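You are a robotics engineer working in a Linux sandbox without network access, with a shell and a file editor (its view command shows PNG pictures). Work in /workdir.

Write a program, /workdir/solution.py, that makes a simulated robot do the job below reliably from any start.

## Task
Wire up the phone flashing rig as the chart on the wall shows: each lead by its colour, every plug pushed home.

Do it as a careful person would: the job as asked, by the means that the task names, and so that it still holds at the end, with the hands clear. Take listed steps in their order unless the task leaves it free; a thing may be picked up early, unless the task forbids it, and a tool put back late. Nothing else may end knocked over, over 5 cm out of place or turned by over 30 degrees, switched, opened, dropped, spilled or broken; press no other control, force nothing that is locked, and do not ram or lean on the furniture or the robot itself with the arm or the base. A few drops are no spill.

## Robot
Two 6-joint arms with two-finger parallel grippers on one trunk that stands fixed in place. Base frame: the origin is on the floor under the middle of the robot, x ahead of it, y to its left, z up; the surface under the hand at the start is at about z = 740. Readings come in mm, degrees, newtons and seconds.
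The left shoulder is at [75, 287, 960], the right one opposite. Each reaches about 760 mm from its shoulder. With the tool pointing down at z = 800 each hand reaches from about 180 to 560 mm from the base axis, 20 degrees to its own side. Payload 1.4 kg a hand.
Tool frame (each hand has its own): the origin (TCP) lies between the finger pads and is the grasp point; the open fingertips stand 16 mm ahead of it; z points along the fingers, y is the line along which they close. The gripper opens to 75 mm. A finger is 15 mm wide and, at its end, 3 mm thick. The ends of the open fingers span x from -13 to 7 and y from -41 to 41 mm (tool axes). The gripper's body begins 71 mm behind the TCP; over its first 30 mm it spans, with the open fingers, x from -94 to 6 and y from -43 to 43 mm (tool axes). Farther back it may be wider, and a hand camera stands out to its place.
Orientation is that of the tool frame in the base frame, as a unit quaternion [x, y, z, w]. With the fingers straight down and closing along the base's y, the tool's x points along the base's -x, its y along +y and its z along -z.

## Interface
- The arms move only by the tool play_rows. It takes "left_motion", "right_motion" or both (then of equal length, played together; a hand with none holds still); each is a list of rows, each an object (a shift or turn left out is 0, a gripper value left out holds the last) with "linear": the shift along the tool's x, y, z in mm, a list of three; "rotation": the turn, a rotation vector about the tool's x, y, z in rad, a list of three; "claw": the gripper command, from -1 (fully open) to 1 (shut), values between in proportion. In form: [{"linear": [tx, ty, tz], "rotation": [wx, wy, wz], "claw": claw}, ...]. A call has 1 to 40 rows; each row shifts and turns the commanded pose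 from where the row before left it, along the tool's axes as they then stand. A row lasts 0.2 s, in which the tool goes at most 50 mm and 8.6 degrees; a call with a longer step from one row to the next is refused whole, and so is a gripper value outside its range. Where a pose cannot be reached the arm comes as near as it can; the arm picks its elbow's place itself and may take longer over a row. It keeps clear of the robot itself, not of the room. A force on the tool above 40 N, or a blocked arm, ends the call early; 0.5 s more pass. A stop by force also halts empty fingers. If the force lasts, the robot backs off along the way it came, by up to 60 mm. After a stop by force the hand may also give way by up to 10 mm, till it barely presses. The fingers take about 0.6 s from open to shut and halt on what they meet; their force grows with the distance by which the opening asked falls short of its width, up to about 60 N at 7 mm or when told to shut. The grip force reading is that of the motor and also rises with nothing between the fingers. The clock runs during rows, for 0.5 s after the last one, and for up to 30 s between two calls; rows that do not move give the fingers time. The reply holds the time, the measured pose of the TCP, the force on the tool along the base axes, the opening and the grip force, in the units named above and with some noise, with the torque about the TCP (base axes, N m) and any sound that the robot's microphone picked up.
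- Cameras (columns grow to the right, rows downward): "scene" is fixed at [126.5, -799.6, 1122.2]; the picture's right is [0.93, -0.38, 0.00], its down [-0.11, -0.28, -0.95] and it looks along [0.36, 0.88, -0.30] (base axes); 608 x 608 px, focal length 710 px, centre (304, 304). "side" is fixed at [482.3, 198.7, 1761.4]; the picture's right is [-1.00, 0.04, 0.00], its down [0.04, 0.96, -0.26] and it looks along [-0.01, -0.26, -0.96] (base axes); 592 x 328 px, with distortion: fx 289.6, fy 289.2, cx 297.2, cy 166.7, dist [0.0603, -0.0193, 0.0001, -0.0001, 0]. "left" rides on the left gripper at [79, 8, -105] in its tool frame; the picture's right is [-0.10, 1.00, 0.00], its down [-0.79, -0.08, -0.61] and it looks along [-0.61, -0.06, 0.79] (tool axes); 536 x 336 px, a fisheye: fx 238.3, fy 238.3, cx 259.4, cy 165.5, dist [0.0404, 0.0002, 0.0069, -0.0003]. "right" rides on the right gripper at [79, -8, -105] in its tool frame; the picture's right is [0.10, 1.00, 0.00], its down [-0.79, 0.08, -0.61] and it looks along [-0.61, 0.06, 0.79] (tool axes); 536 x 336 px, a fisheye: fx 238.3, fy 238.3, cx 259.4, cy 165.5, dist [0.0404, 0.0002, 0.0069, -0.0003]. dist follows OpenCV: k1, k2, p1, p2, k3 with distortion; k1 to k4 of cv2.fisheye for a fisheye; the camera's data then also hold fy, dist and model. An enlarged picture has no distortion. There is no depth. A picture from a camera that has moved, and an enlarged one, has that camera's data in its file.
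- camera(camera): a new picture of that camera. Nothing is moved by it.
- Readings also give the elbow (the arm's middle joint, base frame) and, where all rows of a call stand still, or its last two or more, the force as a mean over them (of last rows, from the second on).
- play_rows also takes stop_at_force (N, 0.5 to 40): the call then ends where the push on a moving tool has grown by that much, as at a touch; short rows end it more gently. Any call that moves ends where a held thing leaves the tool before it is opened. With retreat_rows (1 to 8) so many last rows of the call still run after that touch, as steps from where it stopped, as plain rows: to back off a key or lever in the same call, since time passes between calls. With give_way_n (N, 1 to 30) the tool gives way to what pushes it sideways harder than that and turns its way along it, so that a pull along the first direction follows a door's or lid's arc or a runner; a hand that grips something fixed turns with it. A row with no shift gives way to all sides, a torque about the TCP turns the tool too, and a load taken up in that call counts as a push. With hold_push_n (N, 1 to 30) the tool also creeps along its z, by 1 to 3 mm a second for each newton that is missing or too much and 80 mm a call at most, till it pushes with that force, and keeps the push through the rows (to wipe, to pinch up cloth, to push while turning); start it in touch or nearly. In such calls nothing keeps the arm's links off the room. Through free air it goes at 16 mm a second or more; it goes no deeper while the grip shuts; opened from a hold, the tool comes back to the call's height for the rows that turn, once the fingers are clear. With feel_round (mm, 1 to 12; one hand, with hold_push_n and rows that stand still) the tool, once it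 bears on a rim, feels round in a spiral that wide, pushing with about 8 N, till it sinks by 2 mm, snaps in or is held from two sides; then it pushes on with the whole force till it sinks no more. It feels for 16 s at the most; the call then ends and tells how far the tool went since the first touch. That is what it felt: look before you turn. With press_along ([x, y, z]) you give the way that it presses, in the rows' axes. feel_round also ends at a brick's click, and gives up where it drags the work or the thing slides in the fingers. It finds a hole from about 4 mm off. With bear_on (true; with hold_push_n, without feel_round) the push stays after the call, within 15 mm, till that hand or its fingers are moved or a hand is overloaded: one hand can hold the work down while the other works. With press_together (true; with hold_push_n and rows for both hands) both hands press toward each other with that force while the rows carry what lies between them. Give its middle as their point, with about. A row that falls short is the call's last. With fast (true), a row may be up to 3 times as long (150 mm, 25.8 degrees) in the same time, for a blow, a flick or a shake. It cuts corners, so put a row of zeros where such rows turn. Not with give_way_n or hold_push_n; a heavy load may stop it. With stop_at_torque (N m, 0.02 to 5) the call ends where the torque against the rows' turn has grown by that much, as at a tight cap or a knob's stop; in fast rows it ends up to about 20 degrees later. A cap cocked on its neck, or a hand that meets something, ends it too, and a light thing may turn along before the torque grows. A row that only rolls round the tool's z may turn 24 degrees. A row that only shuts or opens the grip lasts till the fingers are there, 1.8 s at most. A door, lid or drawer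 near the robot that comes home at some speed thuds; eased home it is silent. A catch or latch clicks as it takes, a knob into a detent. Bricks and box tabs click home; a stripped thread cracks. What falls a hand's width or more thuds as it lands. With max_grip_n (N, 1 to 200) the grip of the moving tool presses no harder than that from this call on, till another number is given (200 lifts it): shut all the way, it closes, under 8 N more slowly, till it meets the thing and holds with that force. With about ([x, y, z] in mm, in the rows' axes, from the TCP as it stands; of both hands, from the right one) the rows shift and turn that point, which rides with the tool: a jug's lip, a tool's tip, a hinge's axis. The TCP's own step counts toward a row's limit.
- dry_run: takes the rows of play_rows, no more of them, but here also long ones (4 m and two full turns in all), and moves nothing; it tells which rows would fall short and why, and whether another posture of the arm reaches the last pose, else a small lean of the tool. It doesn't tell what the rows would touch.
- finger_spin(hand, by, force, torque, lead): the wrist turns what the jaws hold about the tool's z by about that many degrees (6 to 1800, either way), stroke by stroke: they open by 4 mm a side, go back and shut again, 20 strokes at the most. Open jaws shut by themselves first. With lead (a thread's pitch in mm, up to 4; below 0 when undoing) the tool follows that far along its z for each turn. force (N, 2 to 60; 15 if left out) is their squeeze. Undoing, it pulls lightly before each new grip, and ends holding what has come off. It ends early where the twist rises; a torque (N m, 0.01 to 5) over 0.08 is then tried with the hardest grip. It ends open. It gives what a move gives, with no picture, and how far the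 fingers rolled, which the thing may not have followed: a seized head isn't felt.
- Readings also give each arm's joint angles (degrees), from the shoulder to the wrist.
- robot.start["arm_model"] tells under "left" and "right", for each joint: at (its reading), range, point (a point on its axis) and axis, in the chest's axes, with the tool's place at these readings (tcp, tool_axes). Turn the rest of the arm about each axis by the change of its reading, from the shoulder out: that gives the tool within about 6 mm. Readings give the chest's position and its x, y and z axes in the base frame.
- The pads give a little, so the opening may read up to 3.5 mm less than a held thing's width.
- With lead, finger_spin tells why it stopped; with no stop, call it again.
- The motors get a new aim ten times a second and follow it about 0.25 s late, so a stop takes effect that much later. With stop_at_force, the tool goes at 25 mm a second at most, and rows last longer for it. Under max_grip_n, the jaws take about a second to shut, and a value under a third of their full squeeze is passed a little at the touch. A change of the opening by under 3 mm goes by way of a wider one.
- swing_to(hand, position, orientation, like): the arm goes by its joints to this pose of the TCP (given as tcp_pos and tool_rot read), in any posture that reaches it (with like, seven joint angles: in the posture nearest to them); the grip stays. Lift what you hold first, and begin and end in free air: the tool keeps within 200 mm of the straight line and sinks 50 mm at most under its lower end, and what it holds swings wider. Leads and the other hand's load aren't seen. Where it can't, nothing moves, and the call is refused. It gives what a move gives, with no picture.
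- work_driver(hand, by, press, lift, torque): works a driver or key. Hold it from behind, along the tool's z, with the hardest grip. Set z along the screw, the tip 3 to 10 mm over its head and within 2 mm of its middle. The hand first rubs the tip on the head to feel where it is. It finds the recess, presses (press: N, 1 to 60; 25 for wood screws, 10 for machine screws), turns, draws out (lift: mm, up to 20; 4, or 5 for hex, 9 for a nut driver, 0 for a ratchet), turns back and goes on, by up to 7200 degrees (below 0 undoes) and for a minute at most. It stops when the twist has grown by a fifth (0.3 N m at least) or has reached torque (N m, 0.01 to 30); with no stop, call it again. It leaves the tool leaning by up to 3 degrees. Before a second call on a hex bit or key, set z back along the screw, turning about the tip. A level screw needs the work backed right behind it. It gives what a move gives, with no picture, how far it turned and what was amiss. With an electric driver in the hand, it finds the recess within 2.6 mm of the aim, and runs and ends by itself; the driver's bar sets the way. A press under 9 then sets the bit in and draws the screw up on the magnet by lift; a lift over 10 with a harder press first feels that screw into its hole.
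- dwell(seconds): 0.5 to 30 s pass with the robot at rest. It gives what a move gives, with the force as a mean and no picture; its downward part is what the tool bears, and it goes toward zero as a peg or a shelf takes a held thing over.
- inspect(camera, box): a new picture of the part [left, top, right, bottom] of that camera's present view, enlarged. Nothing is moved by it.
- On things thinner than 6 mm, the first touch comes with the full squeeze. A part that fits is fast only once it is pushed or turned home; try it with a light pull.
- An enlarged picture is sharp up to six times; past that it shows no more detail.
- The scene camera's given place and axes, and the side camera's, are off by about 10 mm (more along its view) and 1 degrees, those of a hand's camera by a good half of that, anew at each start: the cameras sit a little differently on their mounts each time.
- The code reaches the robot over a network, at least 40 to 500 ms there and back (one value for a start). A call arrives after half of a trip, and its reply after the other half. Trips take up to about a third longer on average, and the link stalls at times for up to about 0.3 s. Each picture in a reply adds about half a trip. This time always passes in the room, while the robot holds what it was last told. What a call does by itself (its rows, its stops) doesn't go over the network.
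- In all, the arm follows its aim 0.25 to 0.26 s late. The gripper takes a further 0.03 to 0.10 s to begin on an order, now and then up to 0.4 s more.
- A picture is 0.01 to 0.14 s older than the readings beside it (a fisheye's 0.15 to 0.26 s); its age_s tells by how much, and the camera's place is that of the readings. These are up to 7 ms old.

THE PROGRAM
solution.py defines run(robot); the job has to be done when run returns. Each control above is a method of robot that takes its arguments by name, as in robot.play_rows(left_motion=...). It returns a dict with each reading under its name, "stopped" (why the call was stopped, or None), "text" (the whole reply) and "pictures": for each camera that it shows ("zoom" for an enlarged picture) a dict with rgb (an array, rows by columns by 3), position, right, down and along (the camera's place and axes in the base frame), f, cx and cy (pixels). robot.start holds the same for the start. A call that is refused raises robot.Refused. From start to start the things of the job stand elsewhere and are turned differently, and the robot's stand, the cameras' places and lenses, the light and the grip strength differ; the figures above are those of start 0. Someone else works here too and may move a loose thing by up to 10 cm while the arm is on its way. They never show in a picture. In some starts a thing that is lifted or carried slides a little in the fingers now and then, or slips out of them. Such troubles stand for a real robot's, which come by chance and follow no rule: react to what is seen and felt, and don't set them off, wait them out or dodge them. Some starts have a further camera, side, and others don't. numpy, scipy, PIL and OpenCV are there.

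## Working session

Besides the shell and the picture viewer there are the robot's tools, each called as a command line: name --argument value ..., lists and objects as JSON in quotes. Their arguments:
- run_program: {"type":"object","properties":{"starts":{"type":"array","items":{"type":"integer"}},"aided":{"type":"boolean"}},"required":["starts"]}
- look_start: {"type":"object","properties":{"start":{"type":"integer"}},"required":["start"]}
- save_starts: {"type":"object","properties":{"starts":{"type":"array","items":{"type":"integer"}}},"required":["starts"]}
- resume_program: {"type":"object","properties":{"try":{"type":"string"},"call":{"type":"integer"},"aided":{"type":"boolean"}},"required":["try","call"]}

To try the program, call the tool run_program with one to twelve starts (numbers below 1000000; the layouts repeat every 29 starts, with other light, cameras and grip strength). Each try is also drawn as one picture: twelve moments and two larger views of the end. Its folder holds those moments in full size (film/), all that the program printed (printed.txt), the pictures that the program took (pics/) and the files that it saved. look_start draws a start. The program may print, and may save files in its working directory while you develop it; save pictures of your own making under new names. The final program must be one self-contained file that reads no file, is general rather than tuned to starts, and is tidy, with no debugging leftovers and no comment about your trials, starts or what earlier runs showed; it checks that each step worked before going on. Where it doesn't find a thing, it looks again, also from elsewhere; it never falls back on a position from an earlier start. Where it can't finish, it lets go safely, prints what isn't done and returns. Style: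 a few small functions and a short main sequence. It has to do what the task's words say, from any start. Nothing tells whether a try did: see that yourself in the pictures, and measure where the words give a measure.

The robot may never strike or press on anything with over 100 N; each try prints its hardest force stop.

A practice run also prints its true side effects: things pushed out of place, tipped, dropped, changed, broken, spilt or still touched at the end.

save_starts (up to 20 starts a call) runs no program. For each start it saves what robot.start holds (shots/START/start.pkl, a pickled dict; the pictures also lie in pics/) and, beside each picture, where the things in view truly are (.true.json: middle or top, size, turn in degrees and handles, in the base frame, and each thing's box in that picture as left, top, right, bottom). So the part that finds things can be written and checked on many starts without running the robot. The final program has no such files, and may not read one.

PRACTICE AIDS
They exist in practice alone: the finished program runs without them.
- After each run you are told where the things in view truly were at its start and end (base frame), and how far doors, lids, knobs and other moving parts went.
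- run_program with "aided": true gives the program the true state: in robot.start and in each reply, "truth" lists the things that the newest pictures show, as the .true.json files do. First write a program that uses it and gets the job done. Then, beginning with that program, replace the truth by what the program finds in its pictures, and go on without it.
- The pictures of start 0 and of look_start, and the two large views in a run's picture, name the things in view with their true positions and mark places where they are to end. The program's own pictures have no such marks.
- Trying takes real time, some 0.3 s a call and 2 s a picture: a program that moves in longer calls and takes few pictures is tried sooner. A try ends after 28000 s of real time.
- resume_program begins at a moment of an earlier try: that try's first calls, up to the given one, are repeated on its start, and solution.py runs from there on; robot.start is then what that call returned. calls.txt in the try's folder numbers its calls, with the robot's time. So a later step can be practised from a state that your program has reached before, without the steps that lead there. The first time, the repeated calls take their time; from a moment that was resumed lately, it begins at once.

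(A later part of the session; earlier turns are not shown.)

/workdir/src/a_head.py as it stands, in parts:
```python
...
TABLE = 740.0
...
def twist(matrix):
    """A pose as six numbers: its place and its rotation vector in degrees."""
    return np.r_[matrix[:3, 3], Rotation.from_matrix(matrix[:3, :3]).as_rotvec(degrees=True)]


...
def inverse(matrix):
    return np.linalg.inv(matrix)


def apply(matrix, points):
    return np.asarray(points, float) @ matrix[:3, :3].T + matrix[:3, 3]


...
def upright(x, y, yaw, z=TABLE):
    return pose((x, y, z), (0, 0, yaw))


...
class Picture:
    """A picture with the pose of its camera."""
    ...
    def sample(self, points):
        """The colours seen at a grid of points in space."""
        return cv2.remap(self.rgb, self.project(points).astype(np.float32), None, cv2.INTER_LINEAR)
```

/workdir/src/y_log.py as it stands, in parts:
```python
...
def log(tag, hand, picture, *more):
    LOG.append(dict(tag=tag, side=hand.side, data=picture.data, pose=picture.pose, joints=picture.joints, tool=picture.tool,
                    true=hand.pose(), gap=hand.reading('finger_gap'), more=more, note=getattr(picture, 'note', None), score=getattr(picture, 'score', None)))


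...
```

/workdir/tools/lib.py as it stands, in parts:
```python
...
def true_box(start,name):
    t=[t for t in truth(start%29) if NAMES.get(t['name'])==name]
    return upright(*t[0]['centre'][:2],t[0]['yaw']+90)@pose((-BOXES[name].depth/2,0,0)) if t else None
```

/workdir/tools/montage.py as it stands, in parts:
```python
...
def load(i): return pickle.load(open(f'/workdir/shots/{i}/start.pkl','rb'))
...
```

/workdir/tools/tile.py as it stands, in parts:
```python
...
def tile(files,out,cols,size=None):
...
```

```bash
cd /workdir && ls && ls runs | tail -20 && wc -l src/* && cat runs/010_start7/notes.txt | head -50
```

```text
pics
runs
shots
solution.py
src
start0
tools
view
003_start6
004_start6
006_start1
007_start1
007_start16
008_start0
008_start16
008_start7
008_start9
009_start16
010_start12
010_start20
010_start26
010_start7
  101 src/a_head.py
   28 src/atlas.txt
  109 src/b_hand.py
  102 src/c_face.py
  109 src/d_calib.py
   18 src/y_log.py
  467 total
[ 1.6  2.8 -6.  -0.1 -0.1  0.3  1.1  0.1 -0.5 -4.4 -2.7  1.3] [-6.7  3.5 -3.5 -0.3  0.2  0.  -3.   0.3  0.   0.3 -0.2 -3. ] rms 0.53 3.02
[ 1.7  2.8 -6.  -0.1 -0.1  0.3  1.1  0.  -0.5 -4.4 -2.7  1.3] [-7.4  3.7 -3.4 -0.3  0.4  0.1 -3.   0.2  0.1  0.1 -0.1 -2.9] rms 0.52 2.95
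[ 1.8  2.8 -6.  -0.1 -0.1  0.3  1.   0.  -0.5 -4.4 -2.7  1.2] [-7.4  3.7 -3.4 -0.2  0.4  0.1 -2.9  0.3  0.   0.2 -0.1 -3. ] rms 0.52 2.85
[ 1.8  2.8 -6.  -0.1 -0.1  0.3  0.9  0.  -0.5 -4.4 -2.8  1.2] [-7.5  3.6 -3.4 -0.3  0.4  0.1 -2.8  0.3 -0.2  0.4 -0.1 -3. ] rms 0.53 2.82
{'meter': (579.5, 183.7, -2.8), 'cradle': (539.9, -168.4, -3.9), 'supply': (536.5, 9.3, 6.7), 'flasher': (536.0, -339.0, -10.0)}
```

```bash
cd /workdir && cat src/a_head.py src/b_hand.py
```

```text
"""Wire up the phone flashing rig: calibrate on the boxes, then fetch each plug and push it home by sight and feel."""
import base64
import lzma
from collections import namedtuple
from itertools import product

import cv2
import numpy as np
from scipy.spatial.transform import Rotation

TABLE = 740.0
Box = namedtuple('Box', 'width depth height ink')
BOXES = {'meter': Box(120, 120, 95, -1), 'supply': Box(140, 140, 110, -1),
         'cradle': Box(130, 140, 72, 1), 'flasher': Box(130, 120, 85, 1)}

# The print on the four front panels, 2 px a mm: 0 bare, 1 ink, 2 glass or trim.
PANELS = dict(zip(BOXES, np.frombuffer(lzma.decompress(base64.b64decode('''
@ATLAS@
''')), np.uint8).reshape(4, 184, 280)))


class Trouble(Exception):
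    """A step did not work out."""


# ---------------------------------------------------------------- geometry

def pose(place=(0, 0, 0), turn=(0, 0, 0)):
    """The 4x4 pose at a place, turned by a rotation vector in degrees."""
    matrix = np.eye(4)
    matrix[:3, :3] = cv2.Rodrigues(np.radians(np.asarray(turn, float)))[0]
    matrix[:3, 3] = place
    return matrix


def twist(matrix):
    """A pose as six numbers: its place and its rotation vector in degrees."""
    return np.r_[matrix[:3, 3], Rotation.from_matrix(matrix[:3, :3]).as_rotvec(degrees=True)]


def nudge(six):
    return pose(six[:3], six[3:6])


def inverse(matrix):
    return np.linalg.inv(matrix)


def apply(matrix, points):
    return np.asarray(points, float) @ matrix[:3, :3].T + matrix[:3, 3]


def shifted(matrix, by):
    return pose(by) @ matrix


def heading(matrix):
    return np.degrees(np.arctan2(matrix[1, 0], matrix[0, 0]))


def upright(x, y, yaw, z=TABLE):
    return pose((x, y, z), (0, 0, yaw))


def aimed(place, yaw, tilt, lean=0):
    """The tool pointing down, tilted forward along the heading yaw and leaning to the side."""
    return pose(place, (0, 0, yaw)) @ pose(turn=(lean, 0, 0)) @ pose(turn=(0, 180 - tilt, 0))


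def settle(misses, values, rounds=12):
    """Robust least squares by Gauss-Newton; the misses come in units of their expected size."""
    values = np.array(values, float)
    for turn in range(rounds):
        miss = misses(values)
        slopes = np.transpose([(misses(values + step) - miss) / 1e-3 for step in np.eye(len(values)) * 1e-3])
        scale = max(1.5, 2 * np.median(np.abs(miss)) * (turn < rounds / 2))
        weights = 1 / np.sqrt(1 + (miss / scale) ** 2)
        values -= np.linalg.lstsq(slopes * weights[:, None], miss * weights, rcond=1e-6)[0]
    return values, misses(values)


class Picture:
    """A picture with the pose of its camera."""

    def __init__(self, data, place):
        self.data, self.rgb, self.pose = data, data['rgb'], place

    def project(self, points):
        local, data = apply(inverse(self.pose), points), self.data
        if data.get('model') == 'fisheye':
            radius = np.hypot(local[..., 0], local[..., 1]) + 1e-9
            angle = np.arctan2(radius, local[..., 2])
            scale = angle * np.polyval([*data['dist'][::-1], 1], angle ** 2) / radius
        else:
            scale = 1 / np.maximum(local[..., 2], 1)
        return local[..., :2] * scale[..., None] * data['f'] + (data['cx'], data['cy'])

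    def sample(self, points):
        """The colours seen at a grid of points in space."""
        return cv2.remap(self.rgb, self.project(points).astype(np.float32), None, cv2.INTER_LINEAR)


# ---------------------------------------------------------------- the arms

class Hand:
    """One arm with its camera. Its poses are the readings corrected by the calibration."""
    JOINTS = [0, 1, 3, 4, 5, 6]

    def __init__(self, robot, side):
        self.robot, self.side, self.reply = robot, side, robot.start
        self.sign = 1 if side == 'left' else -1
        model, chest = robot.start['arm_model'][side], np.array(robot.start['chest position'])
        self.zero, self.limits, self.axes, self.pivots = (
            np.array(model[key], float)[self.JOINTS] for key in ('at', 'range', 'axis', 'point'))
        self.pivots += chest
        self.axes /= np.linalg.norm(self.axes, axis=1)[:, None]
        self.flange = pose(chest + model['tcp'], Rotation.from_matrix(np.transpose(model['tool_axes'])).as_rotvec(True))
        data = robot.start['pictures'][side]
        self.lens = data
        self.nominal_mount = inverse(self.read_pose()) @ self.given_camera(data)
        self.mount, self.offsets = self.nominal_mount, np.zeros(6)

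    def reading(self, name):
        return self.reply[f'{self.side}_{name}']

    def joints(self):
        return np.array(self.reading('joint angles'))[self.JOINTS]

    def read_pose(self):
        return pose(self.reading('tcp_pos'), Rotation.from_quat(self.reading('tool_rot')).as_rotvec(True))

    @staticmethod
    def given_camera(data):
        axes = np.transpose([data['right'], data['down'], data['along']])
        return pose(data['position'], Rotation.from_matrix(axes).as_rotvec(True))

    def forward(self, joints):
        """The tool's pose at these joint angles, and how it moves per degree of each."""
        chain, lines = np.eye(4), []
        for axis, pivot, angle in zip(self.axes, self.pivots, joints - self.zero):
            lines.append((chain[:3, :3] @ axis, apply(chain, pivot)))
            turn = pose(turn=axis * angle)
            turn[:3, 3] = pivot - turn[:3, :3] @ pivot
            chain = chain @ turn
        tool = chain @ self.flange
        axes, pivots = np.transpose(lines, (1, 0, 2))
        return tool, np.c_[np.radians(np.cross(axes, tool[:3, 3] - pivots)), axes].T

    def solve(self, goal):
        """The joint readings that bring the tool to the goal, and the degrees left to the nearest joint limit."""
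        joints = np.array([0, 30, 90, 40, 90, 0.0])
        for _ in range(40):
            tool, jacobian = self.forward(joints + self.offsets)
            error = np.r_[goal[:3, 3] - tool[:3, 3], twist(goal @ inverse(tool))[3:]]
            if np.abs(error).max() < 0.01:
                return joints, min((joints - self.limits[:, 0]).min(), (self.limits[:, 1] - joints).min())
            step = np.linalg.lstsq(jacobian, error, rcond=None)[0]
            joints = joints + step * min(1, 20 / np.abs(step).max())
        return joints, -90

    def correction(self, joints, offsets):
        return self.forward(joints + offsets)[0] @ inverse(self.forward(joints)[0])

    def pose(self):
        return self.correction(self.joints(), self.offsets) @ self.read_pose()

    def play(self, rows, **options):
        self.reply = self.robot.play_rows(**{f'{self.side}_motion': rows}, **options)
        return self.reply['stopped']

    def rows_to(self, goal, step):
        start = self.read_pose()
        end = inverse(self.correction(self.solve(goal)[0], self.offsets)) @ goal
        shift, turn = np.split(twist(inverse(start) @ end), 2)
        count = int(np.clip(np.ceil(max(np.linalg.norm(shift) / step, np.linalg.norm(turn) / 7)), 1, 38))
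        return [{'linear': (shift @ pose(turn=turn * i / count)[:3, :3] / count).tolist(),
                 'rotation': np.radians(turn / count).tolist()} for i in range(count)]

    def move(self, goal, within=10.0, step=30.0):
        """Go straight to the goal, and take up what the soft joints leave over."""
        for _ in range(5):
            if self.play(self.rows_to(goal, step) + [{}]):
                raise Trouble(f"the {self.side} hand was stopped: {self.reply['stopped']}")
            miss = twist(inverse(goal) @ self.pose())
            if max(np.linalg.norm(miss[:3]), np.linalg.norm(miss[3:])) < within:
                return

    def grip(self, gap):
        self.play([{'claw': float(1 - gap / 37.5)}, {}])
        return self.reading('finger_gap')

    def picture(self, data):
        picture = Picture(data, self.pose() @ self.mount)
        picture.joints, picture.tool = self.joints(), self.read_pose()
        return picture

    def look(self):
        return self.picture(self.robot.camera(camera=self.side)['pictures'][self.side])

    def zoom(self, points):
        """An enlarged picture that takes in these points."""
        pixels = self.picture(self.lens).project(points)
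        size = np.array(self.lens['rgb'].shape[1::-1])
        half = np.clip(np.ptp(pixels, axis=0).max() / 2, 40, size.min() / 2 - 1)
        middle = np.clip((pixels.min(0) + pixels.max(0)) / 2, half, size - half)
        return self.picture(self.enlarge(np.r_[middle - half, middle + half]))

    def enlarge(self, box):
        return self.robot.inspect(camera=self.side, box=[int(edge) for edge in box])['pictures']['zoom']
```

```bash
cd /workdir && cat src/c_face.py src/d_calib.py src/y_log.py; cat tools/build.py tools/lib.py tools/tile.py; ls /tmp/*.py
```

```text
# ---------------------------------------------------------------- seeing the boxes
# A box's frame lies at the foot of its front panel, in the middle: x into the box, y to the left, z up.
PANEL_MIDDLE = np.array([0, 0, 55])


def panel_grid(scale, side=0, rim=0):
    """The points of a panel's picture at so many px a mm, with margins in mm."""
    y, z = np.meshgrid(70 + side - (np.arange(round((140 + 2 * side) * scale)) + 0.5) / scale,
                       110 + rim - (np.arange(round((92 + 2 * rim) * scale)) + 0.5) / scale)
    return np.dstack([0 * y, y, z])


def detail(grey, scale):
    grey = grey.astype(np.float32)
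    return cv2.GaussianBlur(grey, (0, 0), max(0.6, 0.25 * scale)) - cv2.GaussianBlur(grey, (0, 0), 2.5 * scale)


def seen_print(picture, place, grid, scale):
    return detail(np.log(picture.sample(apply(place, grid))[..., :2].mean(2) + 25), scale)


def known_print(name, scale):
    ink = np.float32([0, 1, 0.6])[PANELS[name]] * BOXES[name].ink
    return detail(cv2.resize(ink, None, fx=scale / 2, fy=scale / 2,
                             interpolation=cv2.INTER_AREA if scale < 2 else cv2.INTER_LINEAR), scale)


def search_panel(picture, name, guess, side, rim, variants):
    """Slide a panel's print over the picture, on planes near the guess; gives the best match and its pose."""
    rows, columns = np.nonzero(PANELS[name])
    top, left = rows.min() // 2, columns.min() // 2
    template = known_print(name, 1)[top:rows.max() // 2 + 1, left:columns.max() // 2 + 1]
    grid, best = panel_grid(1, side, rim), (0, guess)
    sight = apply(guess, PANEL_MIDDLE) - picture.pose[:3, 3]
    for farther, roll, yaw in variants:
        place = shifted(guess, sight * farther / sight[0]) @ pose(PANEL_MIDDLE, (roll, 0, yaw)) @ pose(-PANEL_MIDDLE)
        scores = cv2.matchTemplate(seen_print(picture, place, grid, 1), template, cv2.TM_CCOEFF_NORMED)
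        _, score, _, (column, row) = cv2.minMaxLoc(scores[top:top + 2 * rim + 1, left:left + 2 * side + 1])
        if score > best[0]:
            best = score, place @ pose((0, side - column, rim - row))
    return best


def patch_corners(name, template):
    """Where the print has 12 mm squares with edges both ways."""
    strength = cv2.cornerMinEigenVal(template, 40)
    trim = cv2.dilate(np.uint8(PANELS[name] == 2), np.ones((25, 25), np.uint8))
    return [(row - 24, column - 24) for row in range(24, 345, 16) for column in range(24, 537, 24)
            if strength[row, column] > 0.08 * strength.max() and not trim[row // 2, column // 2]]


def match_patches(picture, place, template, corners, reach):
    """Points of the print, and the pixels at which the picture shows them."""
    seen, pairs = seen_print(picture, place, panel_grid(4, reach, reach), 4), []
    for row, column in corners:
        scores = cv2.matchTemplate(seen[row:row + 48 + 8 * reach, column:column + 48 + 8 * reach],
                                   template[row:row + 48, column:column + 48], cv2.TM_CCOEFF_NORMED)
        _, score, _, (x, y) = cv2.minMaxLoc(scores)
        if score > 0.7 and 0 < min(x, y) and max(x, y) < 8 * reach:
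            fine = [(a - c) / (2 * (a - 2 * b + c) - 1e-9) for a, b, c in (scores[y, x - 1:x + 2], scores[y - 1:y + 2, x])]
            point = np.array([0, 64 - column / 4, 104 - row / 4])
            pairs.append((point, point + (0, reach - (x + fine[0]) / 4, reach - (y + fine[1]) / 4)))
    points, found = np.reshape(pairs, (-1, 2, 3)).transpose(1, 0, 2)
    return points, picture.project(apply(place, found))


def fit_panel(picture, name, guess, doubt, reaches=(4, 2, 1)):
    """The box's pose from its print, or None. The guess's turn is trusted to within doubt degrees."""
    template, place = known_print(name, 4), guess
    corners = patch_corners(name, template)
    px_per_mm = picture.data['f'] / np.linalg.norm(guess[:3, 3] - picture.pose[:3, 3])
    for reach in reaches:
        points, pixels = match_patches(picture, place, template, corners, reach)
        if len(points) < 8:
            return None

        def misses(six):
            return np.r_[(picture.project(apply(guess @ nudge(six), points)) - pixels).ravel() / (0.15 * px_per_mm),
                         six[3:] / doubt]
        six, left = settle(misses, twist(inverse(guess) @ place))
        place = guess @ nudge(six)
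    good = np.hypot(*left[:-3].reshape(-1, 2).T) < 2
    picture.note = (int(good.sum()), len(points), len(corners))
    return place if good.sum() >= max(8, 0.6 * len(points)) and np.ptp(points[good, 1]) > 20 else None


def find_panel(picture, name, guess, spread):
    """A rough pose of a box that stands within about spread mm of the guess, or None."""
    depths = [x for x in range(-72, 73, 12) if abs(x) <= spread]
    score, place = search_panel(picture, name, guess, spread + 10, 45, product(depths, (-4, 0, 4), (-12, 0, 12)))
    for size in (1, 0.5):
        steps = [(-size * step, 0, size * step) for step in (7, 2, 6)]
        score, place = search_panel(picture, name, place, 10, 10, product(*steps))
    picture.score = score
    return place if score > 0.45 else None


def panel_outline(name, place, margin):
    half, top = BOXES[name].width / 2 + margin, BOXES[name].height + margin
    return apply(place, [(0, y, z) for y in (-half, half) for z in (15 - margin, top)])


# ---------------------------------------------------------------- calibration
FINGERTIPS = np.array([[3.5, -41.4, 16.0], [3.5, 41.4, 16.0]])
Sighting = namedtuple('Sighting', 'hand joints slack name box')


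def rest(hand):
    hand.move(aimed((370, 400 * hand.sign, 960), 20 * hand.sign, 50))


def see_fingertips(hand):
    """Where the open fingertips show in the hand's camera, against two stretches of wall: x/z and y/z of each."""
    greys = []
    for yaw, tilt in ((15, 60), (30, 70)):
        hand.move(aimed((380, 400 * hand.sign, 980), yaw * hand.sign, tilt))
        picture = hand.picture(hand.enlarge((160, 70, 360, 270)))
        log('tips', hand, picture)
        greys.append(cv2.GaussianBlur(picture.rgb.max(2), (0, 0), 1))
    grey = np.max(greys, axis=0)
    _, labels, stats, _ = cv2.connectedComponentsWithStats(np.uint8(grey < 0.55 * np.percentile(grey, 70)))
    fingers = np.isin(labels, [i for i in np.unique(labels[-1]) if i and stats[i, cv2.CC_STAT_AREA] > 3000])
    tops = np.where(fingers.any(0), fingers.argmax(0), len(grey))
    tips = []
    for columns in np.array_split(np.arange(len(tops)), 2):
        top = tops[columns].min()
        tips.append((columns[tops[columns] <= top + 2].mean(), top))
    return (np.array(tips) - (picture.data['cx'], picture.data['cy'])) / picture.data['f']


def sight_box(hand, name, guess, spread):
    """Look closely at a box's panel; gives its pose, or None."""
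    picture = hand.zoom(panel_outline(name, guess, spread / 2 + 10))
    rough = find_panel(picture, name, guess, spread)
    place = None if rough is None else fit_panel(picture, name, rough, 15)
    log('sight', hand, picture, name, place)
    return place


def view_of(box, yaw=0, tilt=50, lean=0):
    """A pose from which the panel shows just below the fingertips."""
    return box @ aimed(PANEL_MIDDLE, yaw, tilt, lean) @ pose((-9, 0, -120))


def level(place):
    return upright(place[0, 3], place[1, 3], heading(place))


def calibrate(hands, sightings, boxes):
    """Fit the joints' offsets, the cameras' mounts and the boxes' places to all that was seen."""
    names, middle = sorted({s.name for s in sightings}), pose(PANEL_MIDDLE)

    def misses(values):
        places = {name: upright(*three) for name, three in zip(names, values[24:].reshape(-1, 3))}
        parts = []
        for hand, own in zip(hands, values[:24].reshape(2, 12)):
            mount = hand.nominal_mount @ nudge(own)
            tips = apply(inverse(mount), FINGERTIPS)
            parts += [own / (9, 9, 9, 0.8, 0.8, 0.8, 1, 1.2, 1.2, 5, 3, 3),
                      (tips[:, :2] / tips[:, 2:] - hand.tips).ravel() / 0.002]
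            for s in (s for s in sightings if s.hand is hand):
                seen = hand.forward(s.joints + own[6:])[0] @ s.slack @ mount @ s.box
                parts.append(twist(inverse(places[s.name] @ middle) @ seen @ middle) / (2.5, 3, 2, 0.5, 0.7, 0.5))
        return np.concatenate(parts)
    start = [(*twist(inverse(hand.nominal_mount) @ hand.mount), *hand.offsets) for hand in hands]
    start += [(*boxes[name][:2, 3], heading(boxes[name])) for name in names]
    values, left = settle(misses, np.concatenate(start), 4)
    for hand, own in zip(hands, values[:24].reshape(2, 12)):
        hand.mount, hand.offsets = hand.nominal_mount @ nudge(own), own[6:]
    boxes.update({name: upright(*three) for name, three in zip(names, values[24:].reshape(-1, 3))})
    if len(sightings) > 14: note(values[:12], values[12:24], 'rms', np.sqrt(np.mean(left ** 2)), np.abs(left).max())


def search_boxes(hand, names):
    """Rough poses of these boxes, from wide pictures."""
    found = {}
    for y in (130, 30, 230):
        hand.move(aimed((380, y * hand.sign, 900), 0, 50))
        picture = hand.look()
        for name in set(names) - set(found):
            place = find_panel(picture, name, upright(500, 255 - 170 * list(BOXES).index(name), 0), 180)
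            if place is not None:
                found[name] = level(place)
        if len(found) == len(names):
            return found
    raise Trouble(f'the {" and the ".join(set(names) - set(found))} could not be found')


def survey(hands):
    """Find the four boxes, and calibrate both arms on them."""
    views = ((1, 0, 50, 0, 0), (0, 0, 50, 0, 0), (0, 30, 45, 15, 0), (0, -25, 38, -15, 0), (0, 0, 45, 0, 90),
             (1, -30, 55, 10, 0), (1, 25, 45, -15, 0), (2, -15, 45, 0, 0), (1, -10, 35, 0, 70))
    boxes, sightings = {}, []
    for hand in hands:
        hand.tips = see_fingertips(hand)
    calibrate(hands, sightings, boxes)
    for hand in hands:
        names = list(BOXES)[::hand.sign][:3]
        boxes.update(search_boxes(hand, [name for name in names if name not in boxes]))
        for index, yaw, tilt, lean, back in views:
            name = names[index]
            hand.move(view_of(boxes[name], yaw * hand.sign, tilt, lean * hand.sign) @ pose((0, 0, -back)))
            place = sight_box(hand, name, boxes[name], 36)
            if place is not None:
                slack = inverse(hand.forward(hand.joints())[0]) @ hand.read_pose()
                sightings.append(Sighting(hand, hand.joints(), slack, name, inverse(hand.pose() @ hand.mount) @ place))
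                calibrate(hands, sightings, boxes)
        rest(hand)
    return boxes


LOG = []


def log(tag, hand, picture, *more):
    LOG.append(dict(tag=tag, side=hand.side, data=picture.data, pose=picture.pose, joints=picture.joints, tool=picture.tool,
                    true=hand.pose(), gap=hand.reading('finger_gap'), more=more, note=getattr(picture, 'note', None), score=getattr(picture, 'score', None)))


def dump(robot, **more):
    import pickle
    pickle.dump(dict(log=LOG, start=robot.start, **more), open('log.pkl', 'wb'))


def note(*what):
    with np.printoptions(precision=1, suppress=True, linewidth=220), open('notes.txt', 'a') as file:
        print(*[round(float(w), 2) if isinstance(w, (float, np.floating)) else w for w in what], file=file)

import sys,glob
parts=sorted(glob.glob('/workdir/src/[a-y]_*.py'))
if len(sys.argv)>1: parts=[p for p in parts if 'main' not in p or '+main' in sys.argv]+[a for a in sys.argv[1:] if a[0]!='+']
s=''.join(open(p).read() for p in parts).replace('@ATLAS@',open('/workdir/src/atlas.txt').read())
open('/workdir/solution.py','w').write(s)
import glob,pickle,sys,json
sys.path.insert(0,'/workdir/tools')
exec(''.join(open(p).read() for p in sorted(glob.glob('/workdir/src/[a-y]_*.py'))).replace('@ATLAS@',open('/workdir/src/atlas.txt').read()))
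from tile import tile
from truth import truth
np.set_printoptions(precision=1,suppress=True,linewidth=200)
NAMES={'current meter':'meter','bench supply':'supply','phone cradle':'cradle','flashing unit':'flasher'}
def true_box(start,name):
    t=[t for t in truth(start%29) if NAMES.get(t['name'])==name]
    return upright(*t[0]['centre'][:2],t[0]['yaw']+90)@pose((-BOXES[name].depth/2,0,0)) if t else None
import sys, cv2, numpy as np
def tile(files,out,cols,size=None):
    ims=[cv2.imread(f) if isinstance(f,str) else f for f in files]
    if size: ims=[cv2.resize(i,None,fx=size/max(i.shape[:2]),fy=size/max(i.shape[:2]),interpolation=cv2.INTER_AREA) for i in ims]
    H=max(i.shape[0] for i in ims);W=max(i.shape[1] for i in ims)
    rows=(len(ims)+cols-1)//cols
    o=np.zeros((rows*H,cols*W,3),np.uint8)
    for k,im in enumerate(ims):
        o[k//cols*H:k//cols*H+im.shape[0],k%cols*W:k%cols*W+im.shape[1]]=im
    cv2.imwrite(out,o)
if __name__=='__main__':
    tile(sys.argv[4:],sys.argv[1],int(sys.argv[2]),int(sys.argv[3]))
/tmp/exp.py
/tmp/t.py
/tmp/t2.py
```

```bash
cd /workdir && cat /tmp/exp.py; cat tools/truth.py; for s in 12 20 26; do tail -2 runs/010_start$s/notes.txt; done
cat > /tmp/t.py <<'E'
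import sys; sys.path.insert(0,'/workdir/tools')
from lib import *
for s in (7,12,20,26):
    L=pickle.load(open(f'/workdir/runs/010_start{s}/log.pkl','rb'))
    print(s,[ (e['tag']) for e in L['log'] if e['tag'] not in('tips','sight')])
    for n,b in L['boxes'].items():
        t=true_box(s,n); print(n, twist(inverse(t)@b))
    ims=[e['data']['rgb'][...,::-1] for e in L['log'] if e['tag']=='plug']
    tile(ims,f'/workdir/view/plugs{s}.png',4,400)
    ims=[e['data']['rgb'][...,::-1] for e in L['log'] if e['tag'] in('over',)]
    tile(ims,f'/workdir/view/over{s}.png',2)
E
python3 /tmp/t.py
```

```text
def run(robot):
    L, R = hands = Hand(robot, 'left'), Hand(robot, 'right')
    try:
        boxes = survey(hands)
        note({n:(*b[:2,3].round(1).tolist(),round(float(heading(b)),1)) for n,b in boxes.items()})
        for h in hands:
            for y in (380,130):
                h.move(aimed((430,y*h.sign,930),0,0));log('over',h,h.look());log('overz',h,h.picture(h.enlarge((100,0,420,320))))
            for t in robot.start['truth']:
                if 'plug' in t['name'] and t['centre'][1]*h.sign>0:
                    c=np.array(t['centre']);yaw=90*h.sign
                    for g in (aimed(c+(0,0,110),yaw,0)@pose((-30,0,0)),aimed(c+(0,0,110),yaw*.5,0)@pose((-30,0,0))):
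                        if h.solve(g)[1]>5:
                            h.move(g);log('plug',h,h.zoom(c+np.array([[45,45,0],[-45,-45,0],[45,-45,0],[-45,45,0]])),t);break
            rest(h)
    finally:
        dump(robot,boxes=boxes,cal=[(h.mount,h.offsets) for h in hands])
import json,glob,pickle,numpy as np
def truth(i):
    out={}
    for f in glob.glob(f'/workdir/shots/{i}/pics/*.true.json'):
        for t in json.load(open(f))['things']:
            out[(t['name'],tuple(t['centre']))]=t
    return list(out.values())
if __name__=='__main__':
  for i in range(29):
    T=truth(i); s=pickle.load(open(f'/workdir/shots/{i}/start.pkl','rb'))
    print(i, list(s['pictures']), s['left_tcp_pos'], s['right_tcp_pos'], s['chest position'])
    print('   ',' | '.join(f"{t['name'][:5]} {t['centre'][0]:.0f},{t['centre'][1]:.0f},{t['centre'][2]:.0f} {t['yaw']:.0f}" for t in sorted(T,key=lambda t:-t['centre'][1]) if 'lead' not in t['name'] and 'plug' not in t['name']), {tuple(t['size']) for t in T if 'lead' not in t['name'] and 'plug' not in t['name']} if i<3 else '')
    print('   ',' | '.join(f"{t['name'][:1]}{t['size'][0]:.0f} {t['centre'][0]:.0f},{t['centre'][1]:.0f},{t['centre'][2]:.0f} {t['yaw']:.0f}" for t in sorted(T,key=lambda t:(t['name'],-t['centre'][1])) if 'plug' in t['name']))
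[ 2.9  0.8 -6.4 -0.9 -0.   0.  -0.8  0.7 -0.   4.4  0.7 -0.3] [ -3.2  -2.6 -18.7  -0.4  -0.2  -0.6   0.2   0.3   0.3   2.8   0.7  -0.5] rms 0.57 2.51
{'meter': (462.0, 250.4, 8.4), 'cradle': (466.2, -95.3, -0.9), 'supply': (455.9, 94.2, -2.6), 'flasher': (484.9, -257.9, 5.6)}
[-2.2  4.8 -5.5  0.1 -0.1 -0.2 -1.2  0.5 -0.6  0.2  0.7 -4. ] [ 0.7  5.9 -8.9 -0.3  0.2 -0.   0.6  0.1 -0.4 -2.7 -0.1  1.3] rms 0.49 2.15
{'meter': (502.3, 212.8, 8.4), 'cradle': (503.4, -130.7, 0.1), 'supply': (483.3, 50.7, 6.6), 'flasher': (496.7, -305.8, 2.4)}
[-6.8  0.4 -1.6  0.2 -0.1 -0.3 -1.   0.3 -0.5  0.8 -1.2 -2.2] [ 2.4 -5.9  1.4 -1.1  0.1 -0.4  1.1  0.  -0.2 -1.3  2.9 -0.7] rms 0.52 2.1
{'meter': (533.0, 343.3, 5.3), 'cradle': (531.5, 12.4, 0.1), 'supply': (535.2, 191.1, -5.9), 'flasher': (530.0, -149.5, 4.9)}
7 ['over', 'overz', 'over', 'overz', 'plug', 'plug', 'plug', 'plug', 'over', 'overz', 'over', 'overz', 'plug', 'plug', 'plug', 'plug']
meter [ 20.5 -21.3   0.    0.    0.   -2.8]
cradle [  9.9 -22.4   0.    0.    0.   -3.9]
supply [ 10.7 -22.8   0.    0.    0.   -3.3]
flasher [  2.8 -26.1   0.    0.    0.   -3. ]
12 ['over', 'overz', 'over', 'overz', 'plug', 'plug', 'plug', 'plug', 'over', 'overz', 'over', 'overz', 'plug', 'plug', 'plug', 'plug']
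meter [-14.7   7.9   0.    0.    0.    0.4]
cradle [-10.8   3.7   0.    0.    0.   -0.9]
supply [-15.3   1.8   0.    0.    0.    0.4]
flasher [-11.4   0.4   0.    0.    0.    0.6]
20 ['over', 'overz', 'over', 'overz', 'plug', 'plug', 'plug', 'plug', 'over', 'overz', 'over', 'overz', 'plug', 'plug', 'plug', 'plug']
meter [ 8.3 11.2  0.   0.   0.   1.4]
cradle [14.4  9.3  0.   0.   0.   0.1]
supply [8.9 9.1 0.  0.  0.  0.6]
flasher [15.9  5.7  0.   0.   0.   0.4]
26 ['over', 'overz', 'over', 'overz', 'plug', 'plug', 'plug', 'plug', 'over', 'overz', 'over', 'overz', 'plug', 'plug', 'plug', 'plug']
meter [3.3 5.3 0.  0.  0.  0.3]
cradle [7.5 2.4 0.  0.  0.  0.1]
supply [3.5 3.2 0.  0.  0.  0.1]
flasher [ 7.8 -0.9  0.   0.   0.   0.9]
```

View /workdir/view/plugs7.png

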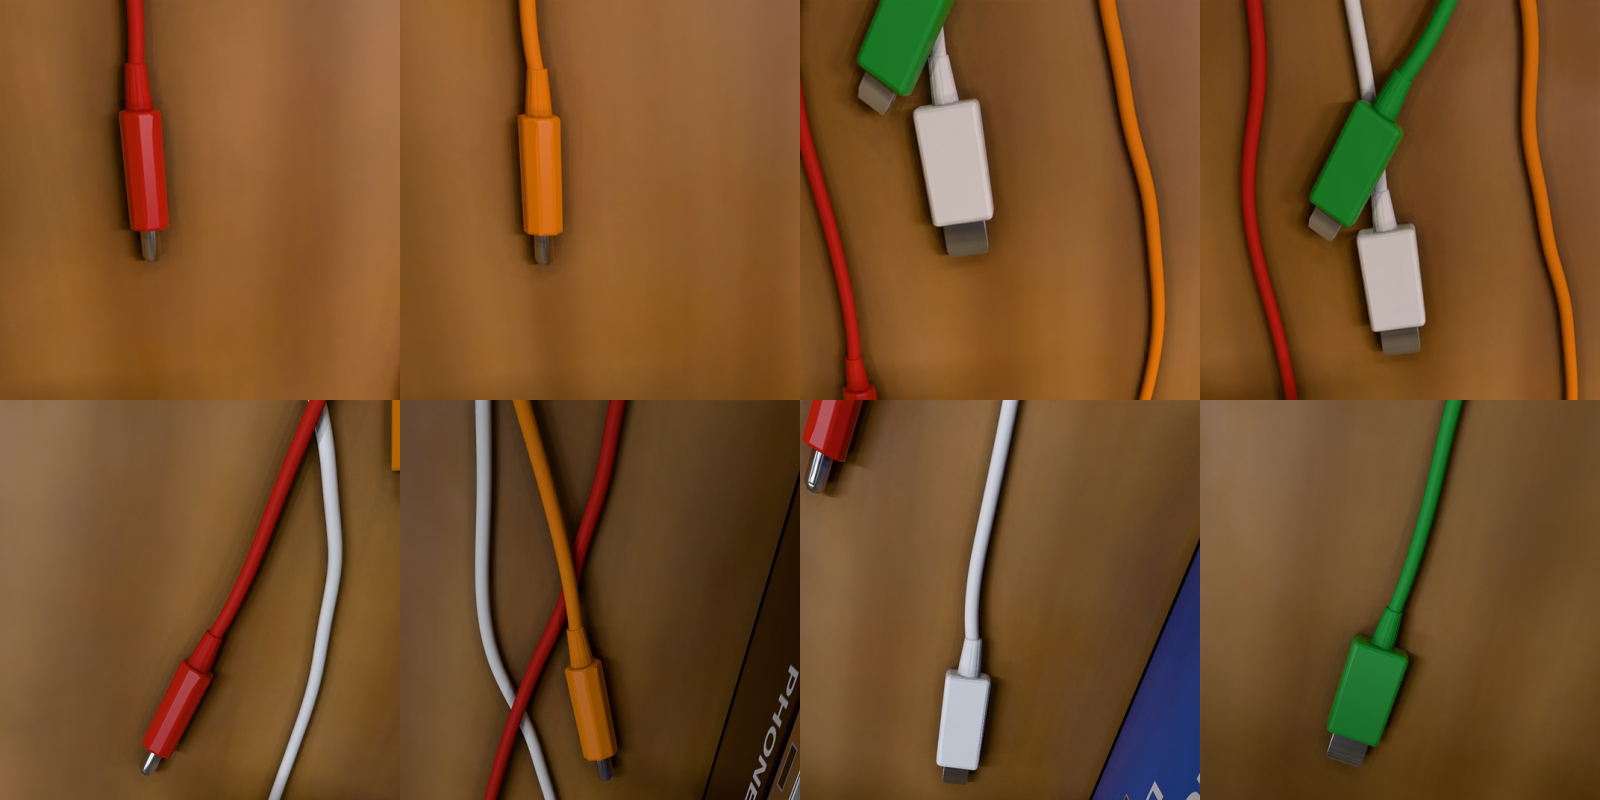

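View /workdir/view/over7.png

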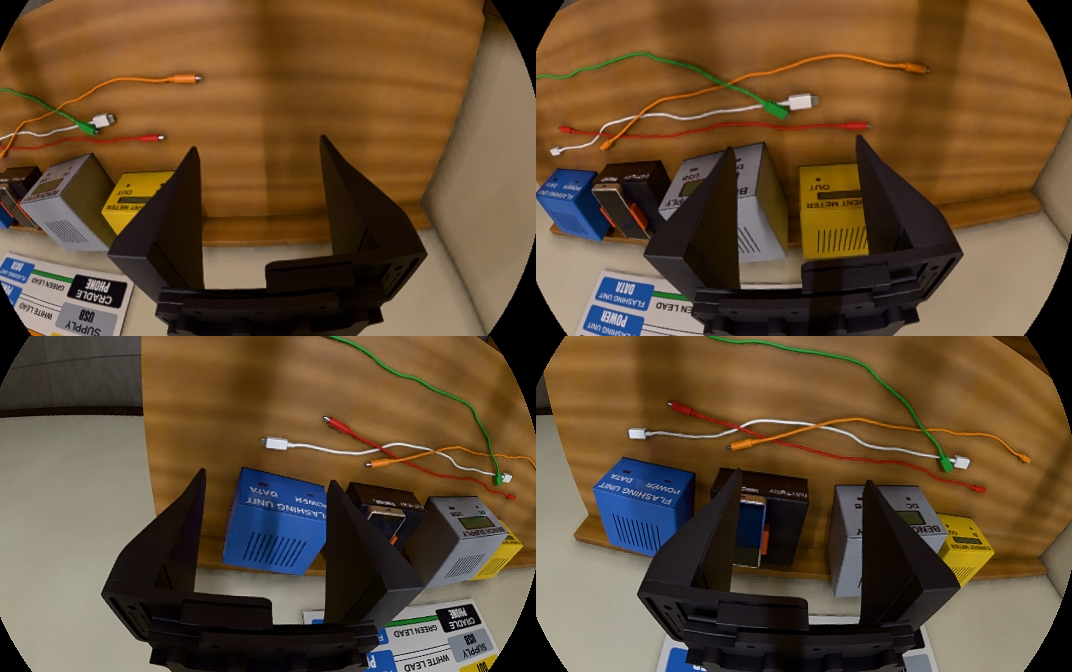

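```bash
cd /workdir && python3 tools/tile.py view/p.png 1 1600 view/plugs12.png view/plugs20.png && python3 - <<'E'
import cv2
i=cv2.imread('/workdir/view/p.png');j=cv2.imread('/workdir/view/plugs26.png')
import numpy as np
k=np.vstack([i,j]);cv2.imwrite('/workdir/view/p.png',cv2.resize(k,None,fx=.6,fy=.6,interpolation=cv2.INTER_AREA))
E
```

```text
(no output)
```

View /workdir/view/p.png

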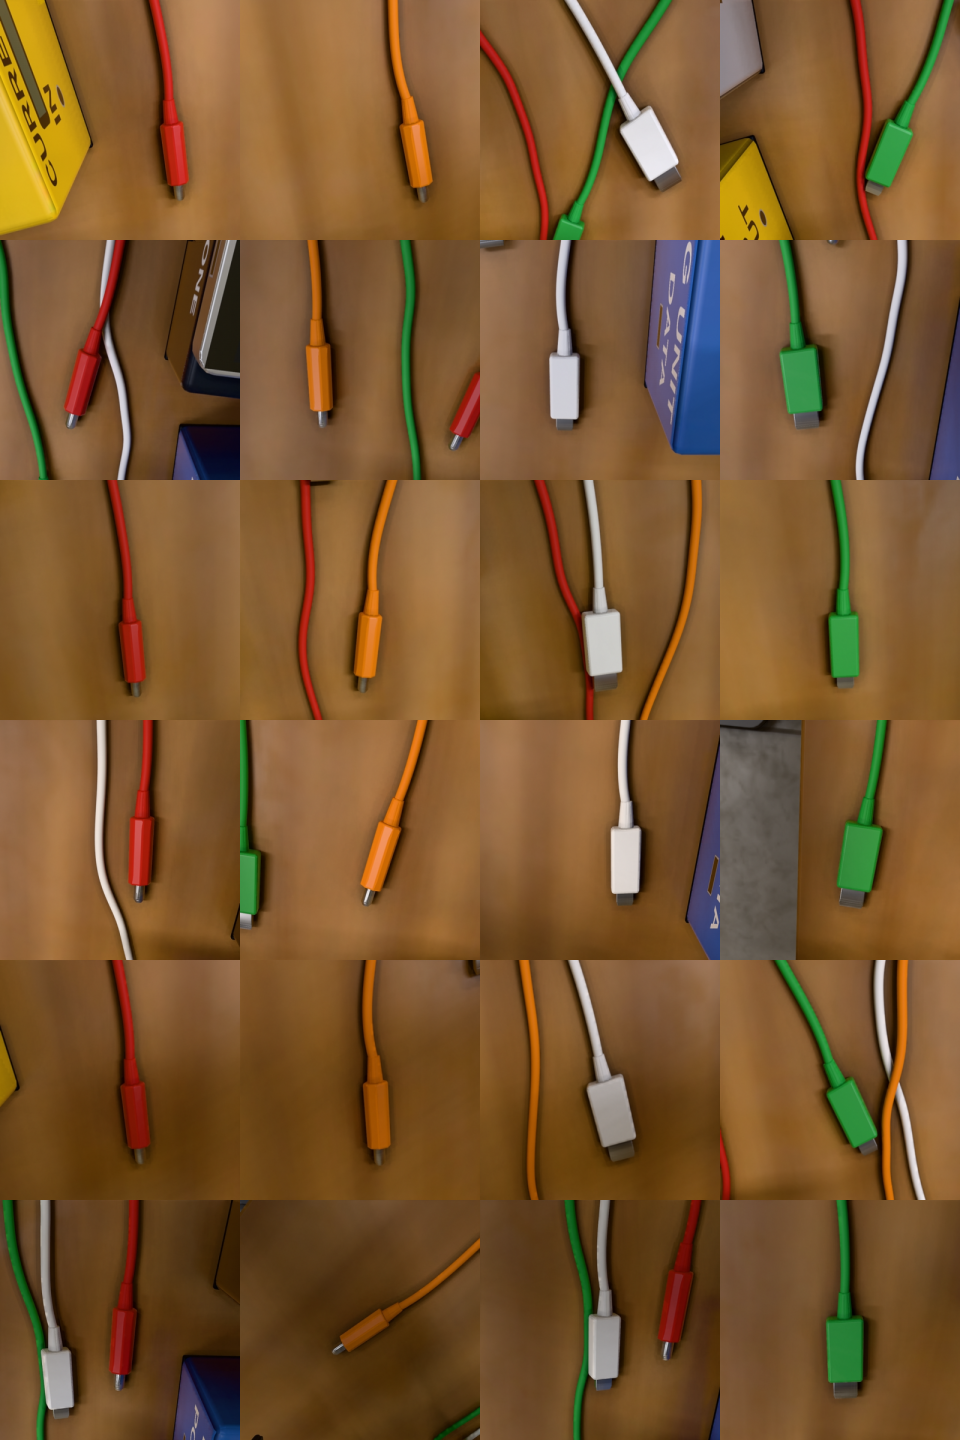

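```bash
cd /workdir && cat > /tmp/t.py <<'E'
import sys; sys.path.insert(0,'/workdir/tools')
from lib import *
ims=[]
for s,ks in ((20,(1,2,3,4,6,7)),):
    L=pickle.load(open(f'/workdir/runs/010_start{s}/log.pkl','rb'))
    P=[e for e in L['log'] if e['tag']=='plug']
    for k in ks:
        e=P[k];t=e['more'][0];print(t)
        pic=Picture(e['data'],e['pose'])
        c=np.array(t['centre'])+(10,8,0)
        u,v=np.meshgrid(np.arange(-25,25,1/5),np.arange(-45,45,1/5))
        pl=upright(c[0],c[1],t['yaw']+90,TABLE+t['size'][1]/2)
        im=pic.sample(apply(pl,np.dstack([v,u,0*u])))[...,::-1].copy()
        im[::50,::2]=0;im[::2,::50]=0
        ims.append(im)
tile(ims,'/workdir/view/p.png',6)
E
python3 /tmp/t.py
```

```text
{'name': 'orange plug', 'centre': [405.0, 228.0, 745.0], 'size': [11.0, 11.0, 48.0], 'yaw': -13.0, 'tilt': 90, 'foot_top_z': [739.0, 752.0]}
{'name': 'white plug', 'centre': [414.0, 141.0, 747.0], 'size': [17.0, 10.0, 47.0], 'yaw': -3.0, 'tilt': 91, 'foot_top_z': [740.0, 754.0]}
{'name': 'green plug', 'centre': [276.0, 219.0, 744.0], 'size': [14.0, 9.0, 44.0], 'yaw': -4.0, 'tilt': 90, 'foot_top_z': [740.0, 749.0]}
{'name': 'red plug', 'centre': [435.0, -167.0, 745.0], 'size': [11.0, 11.0, 48.0], 'yaw': -175.0, 'tilt': 90, 'foot_top_z': [740.0, 751.0]}
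{'name': 'white plug', 'centre': [448.0, -348.0, 744.0], 'size': [14.0, 9.0, 44.0], 'yaw': -173.0, 'tilt': 90, 'foot_top_z': [740.0, 749.0]}
{'name': 'green plug', 'centre': [239.0, -271.0, 745.0], 'size': [17.0, 10.0, 47.0], 'yaw': 176.0, 'tilt': 90, 'foot_top_z': [740.0, 750.0]}
```

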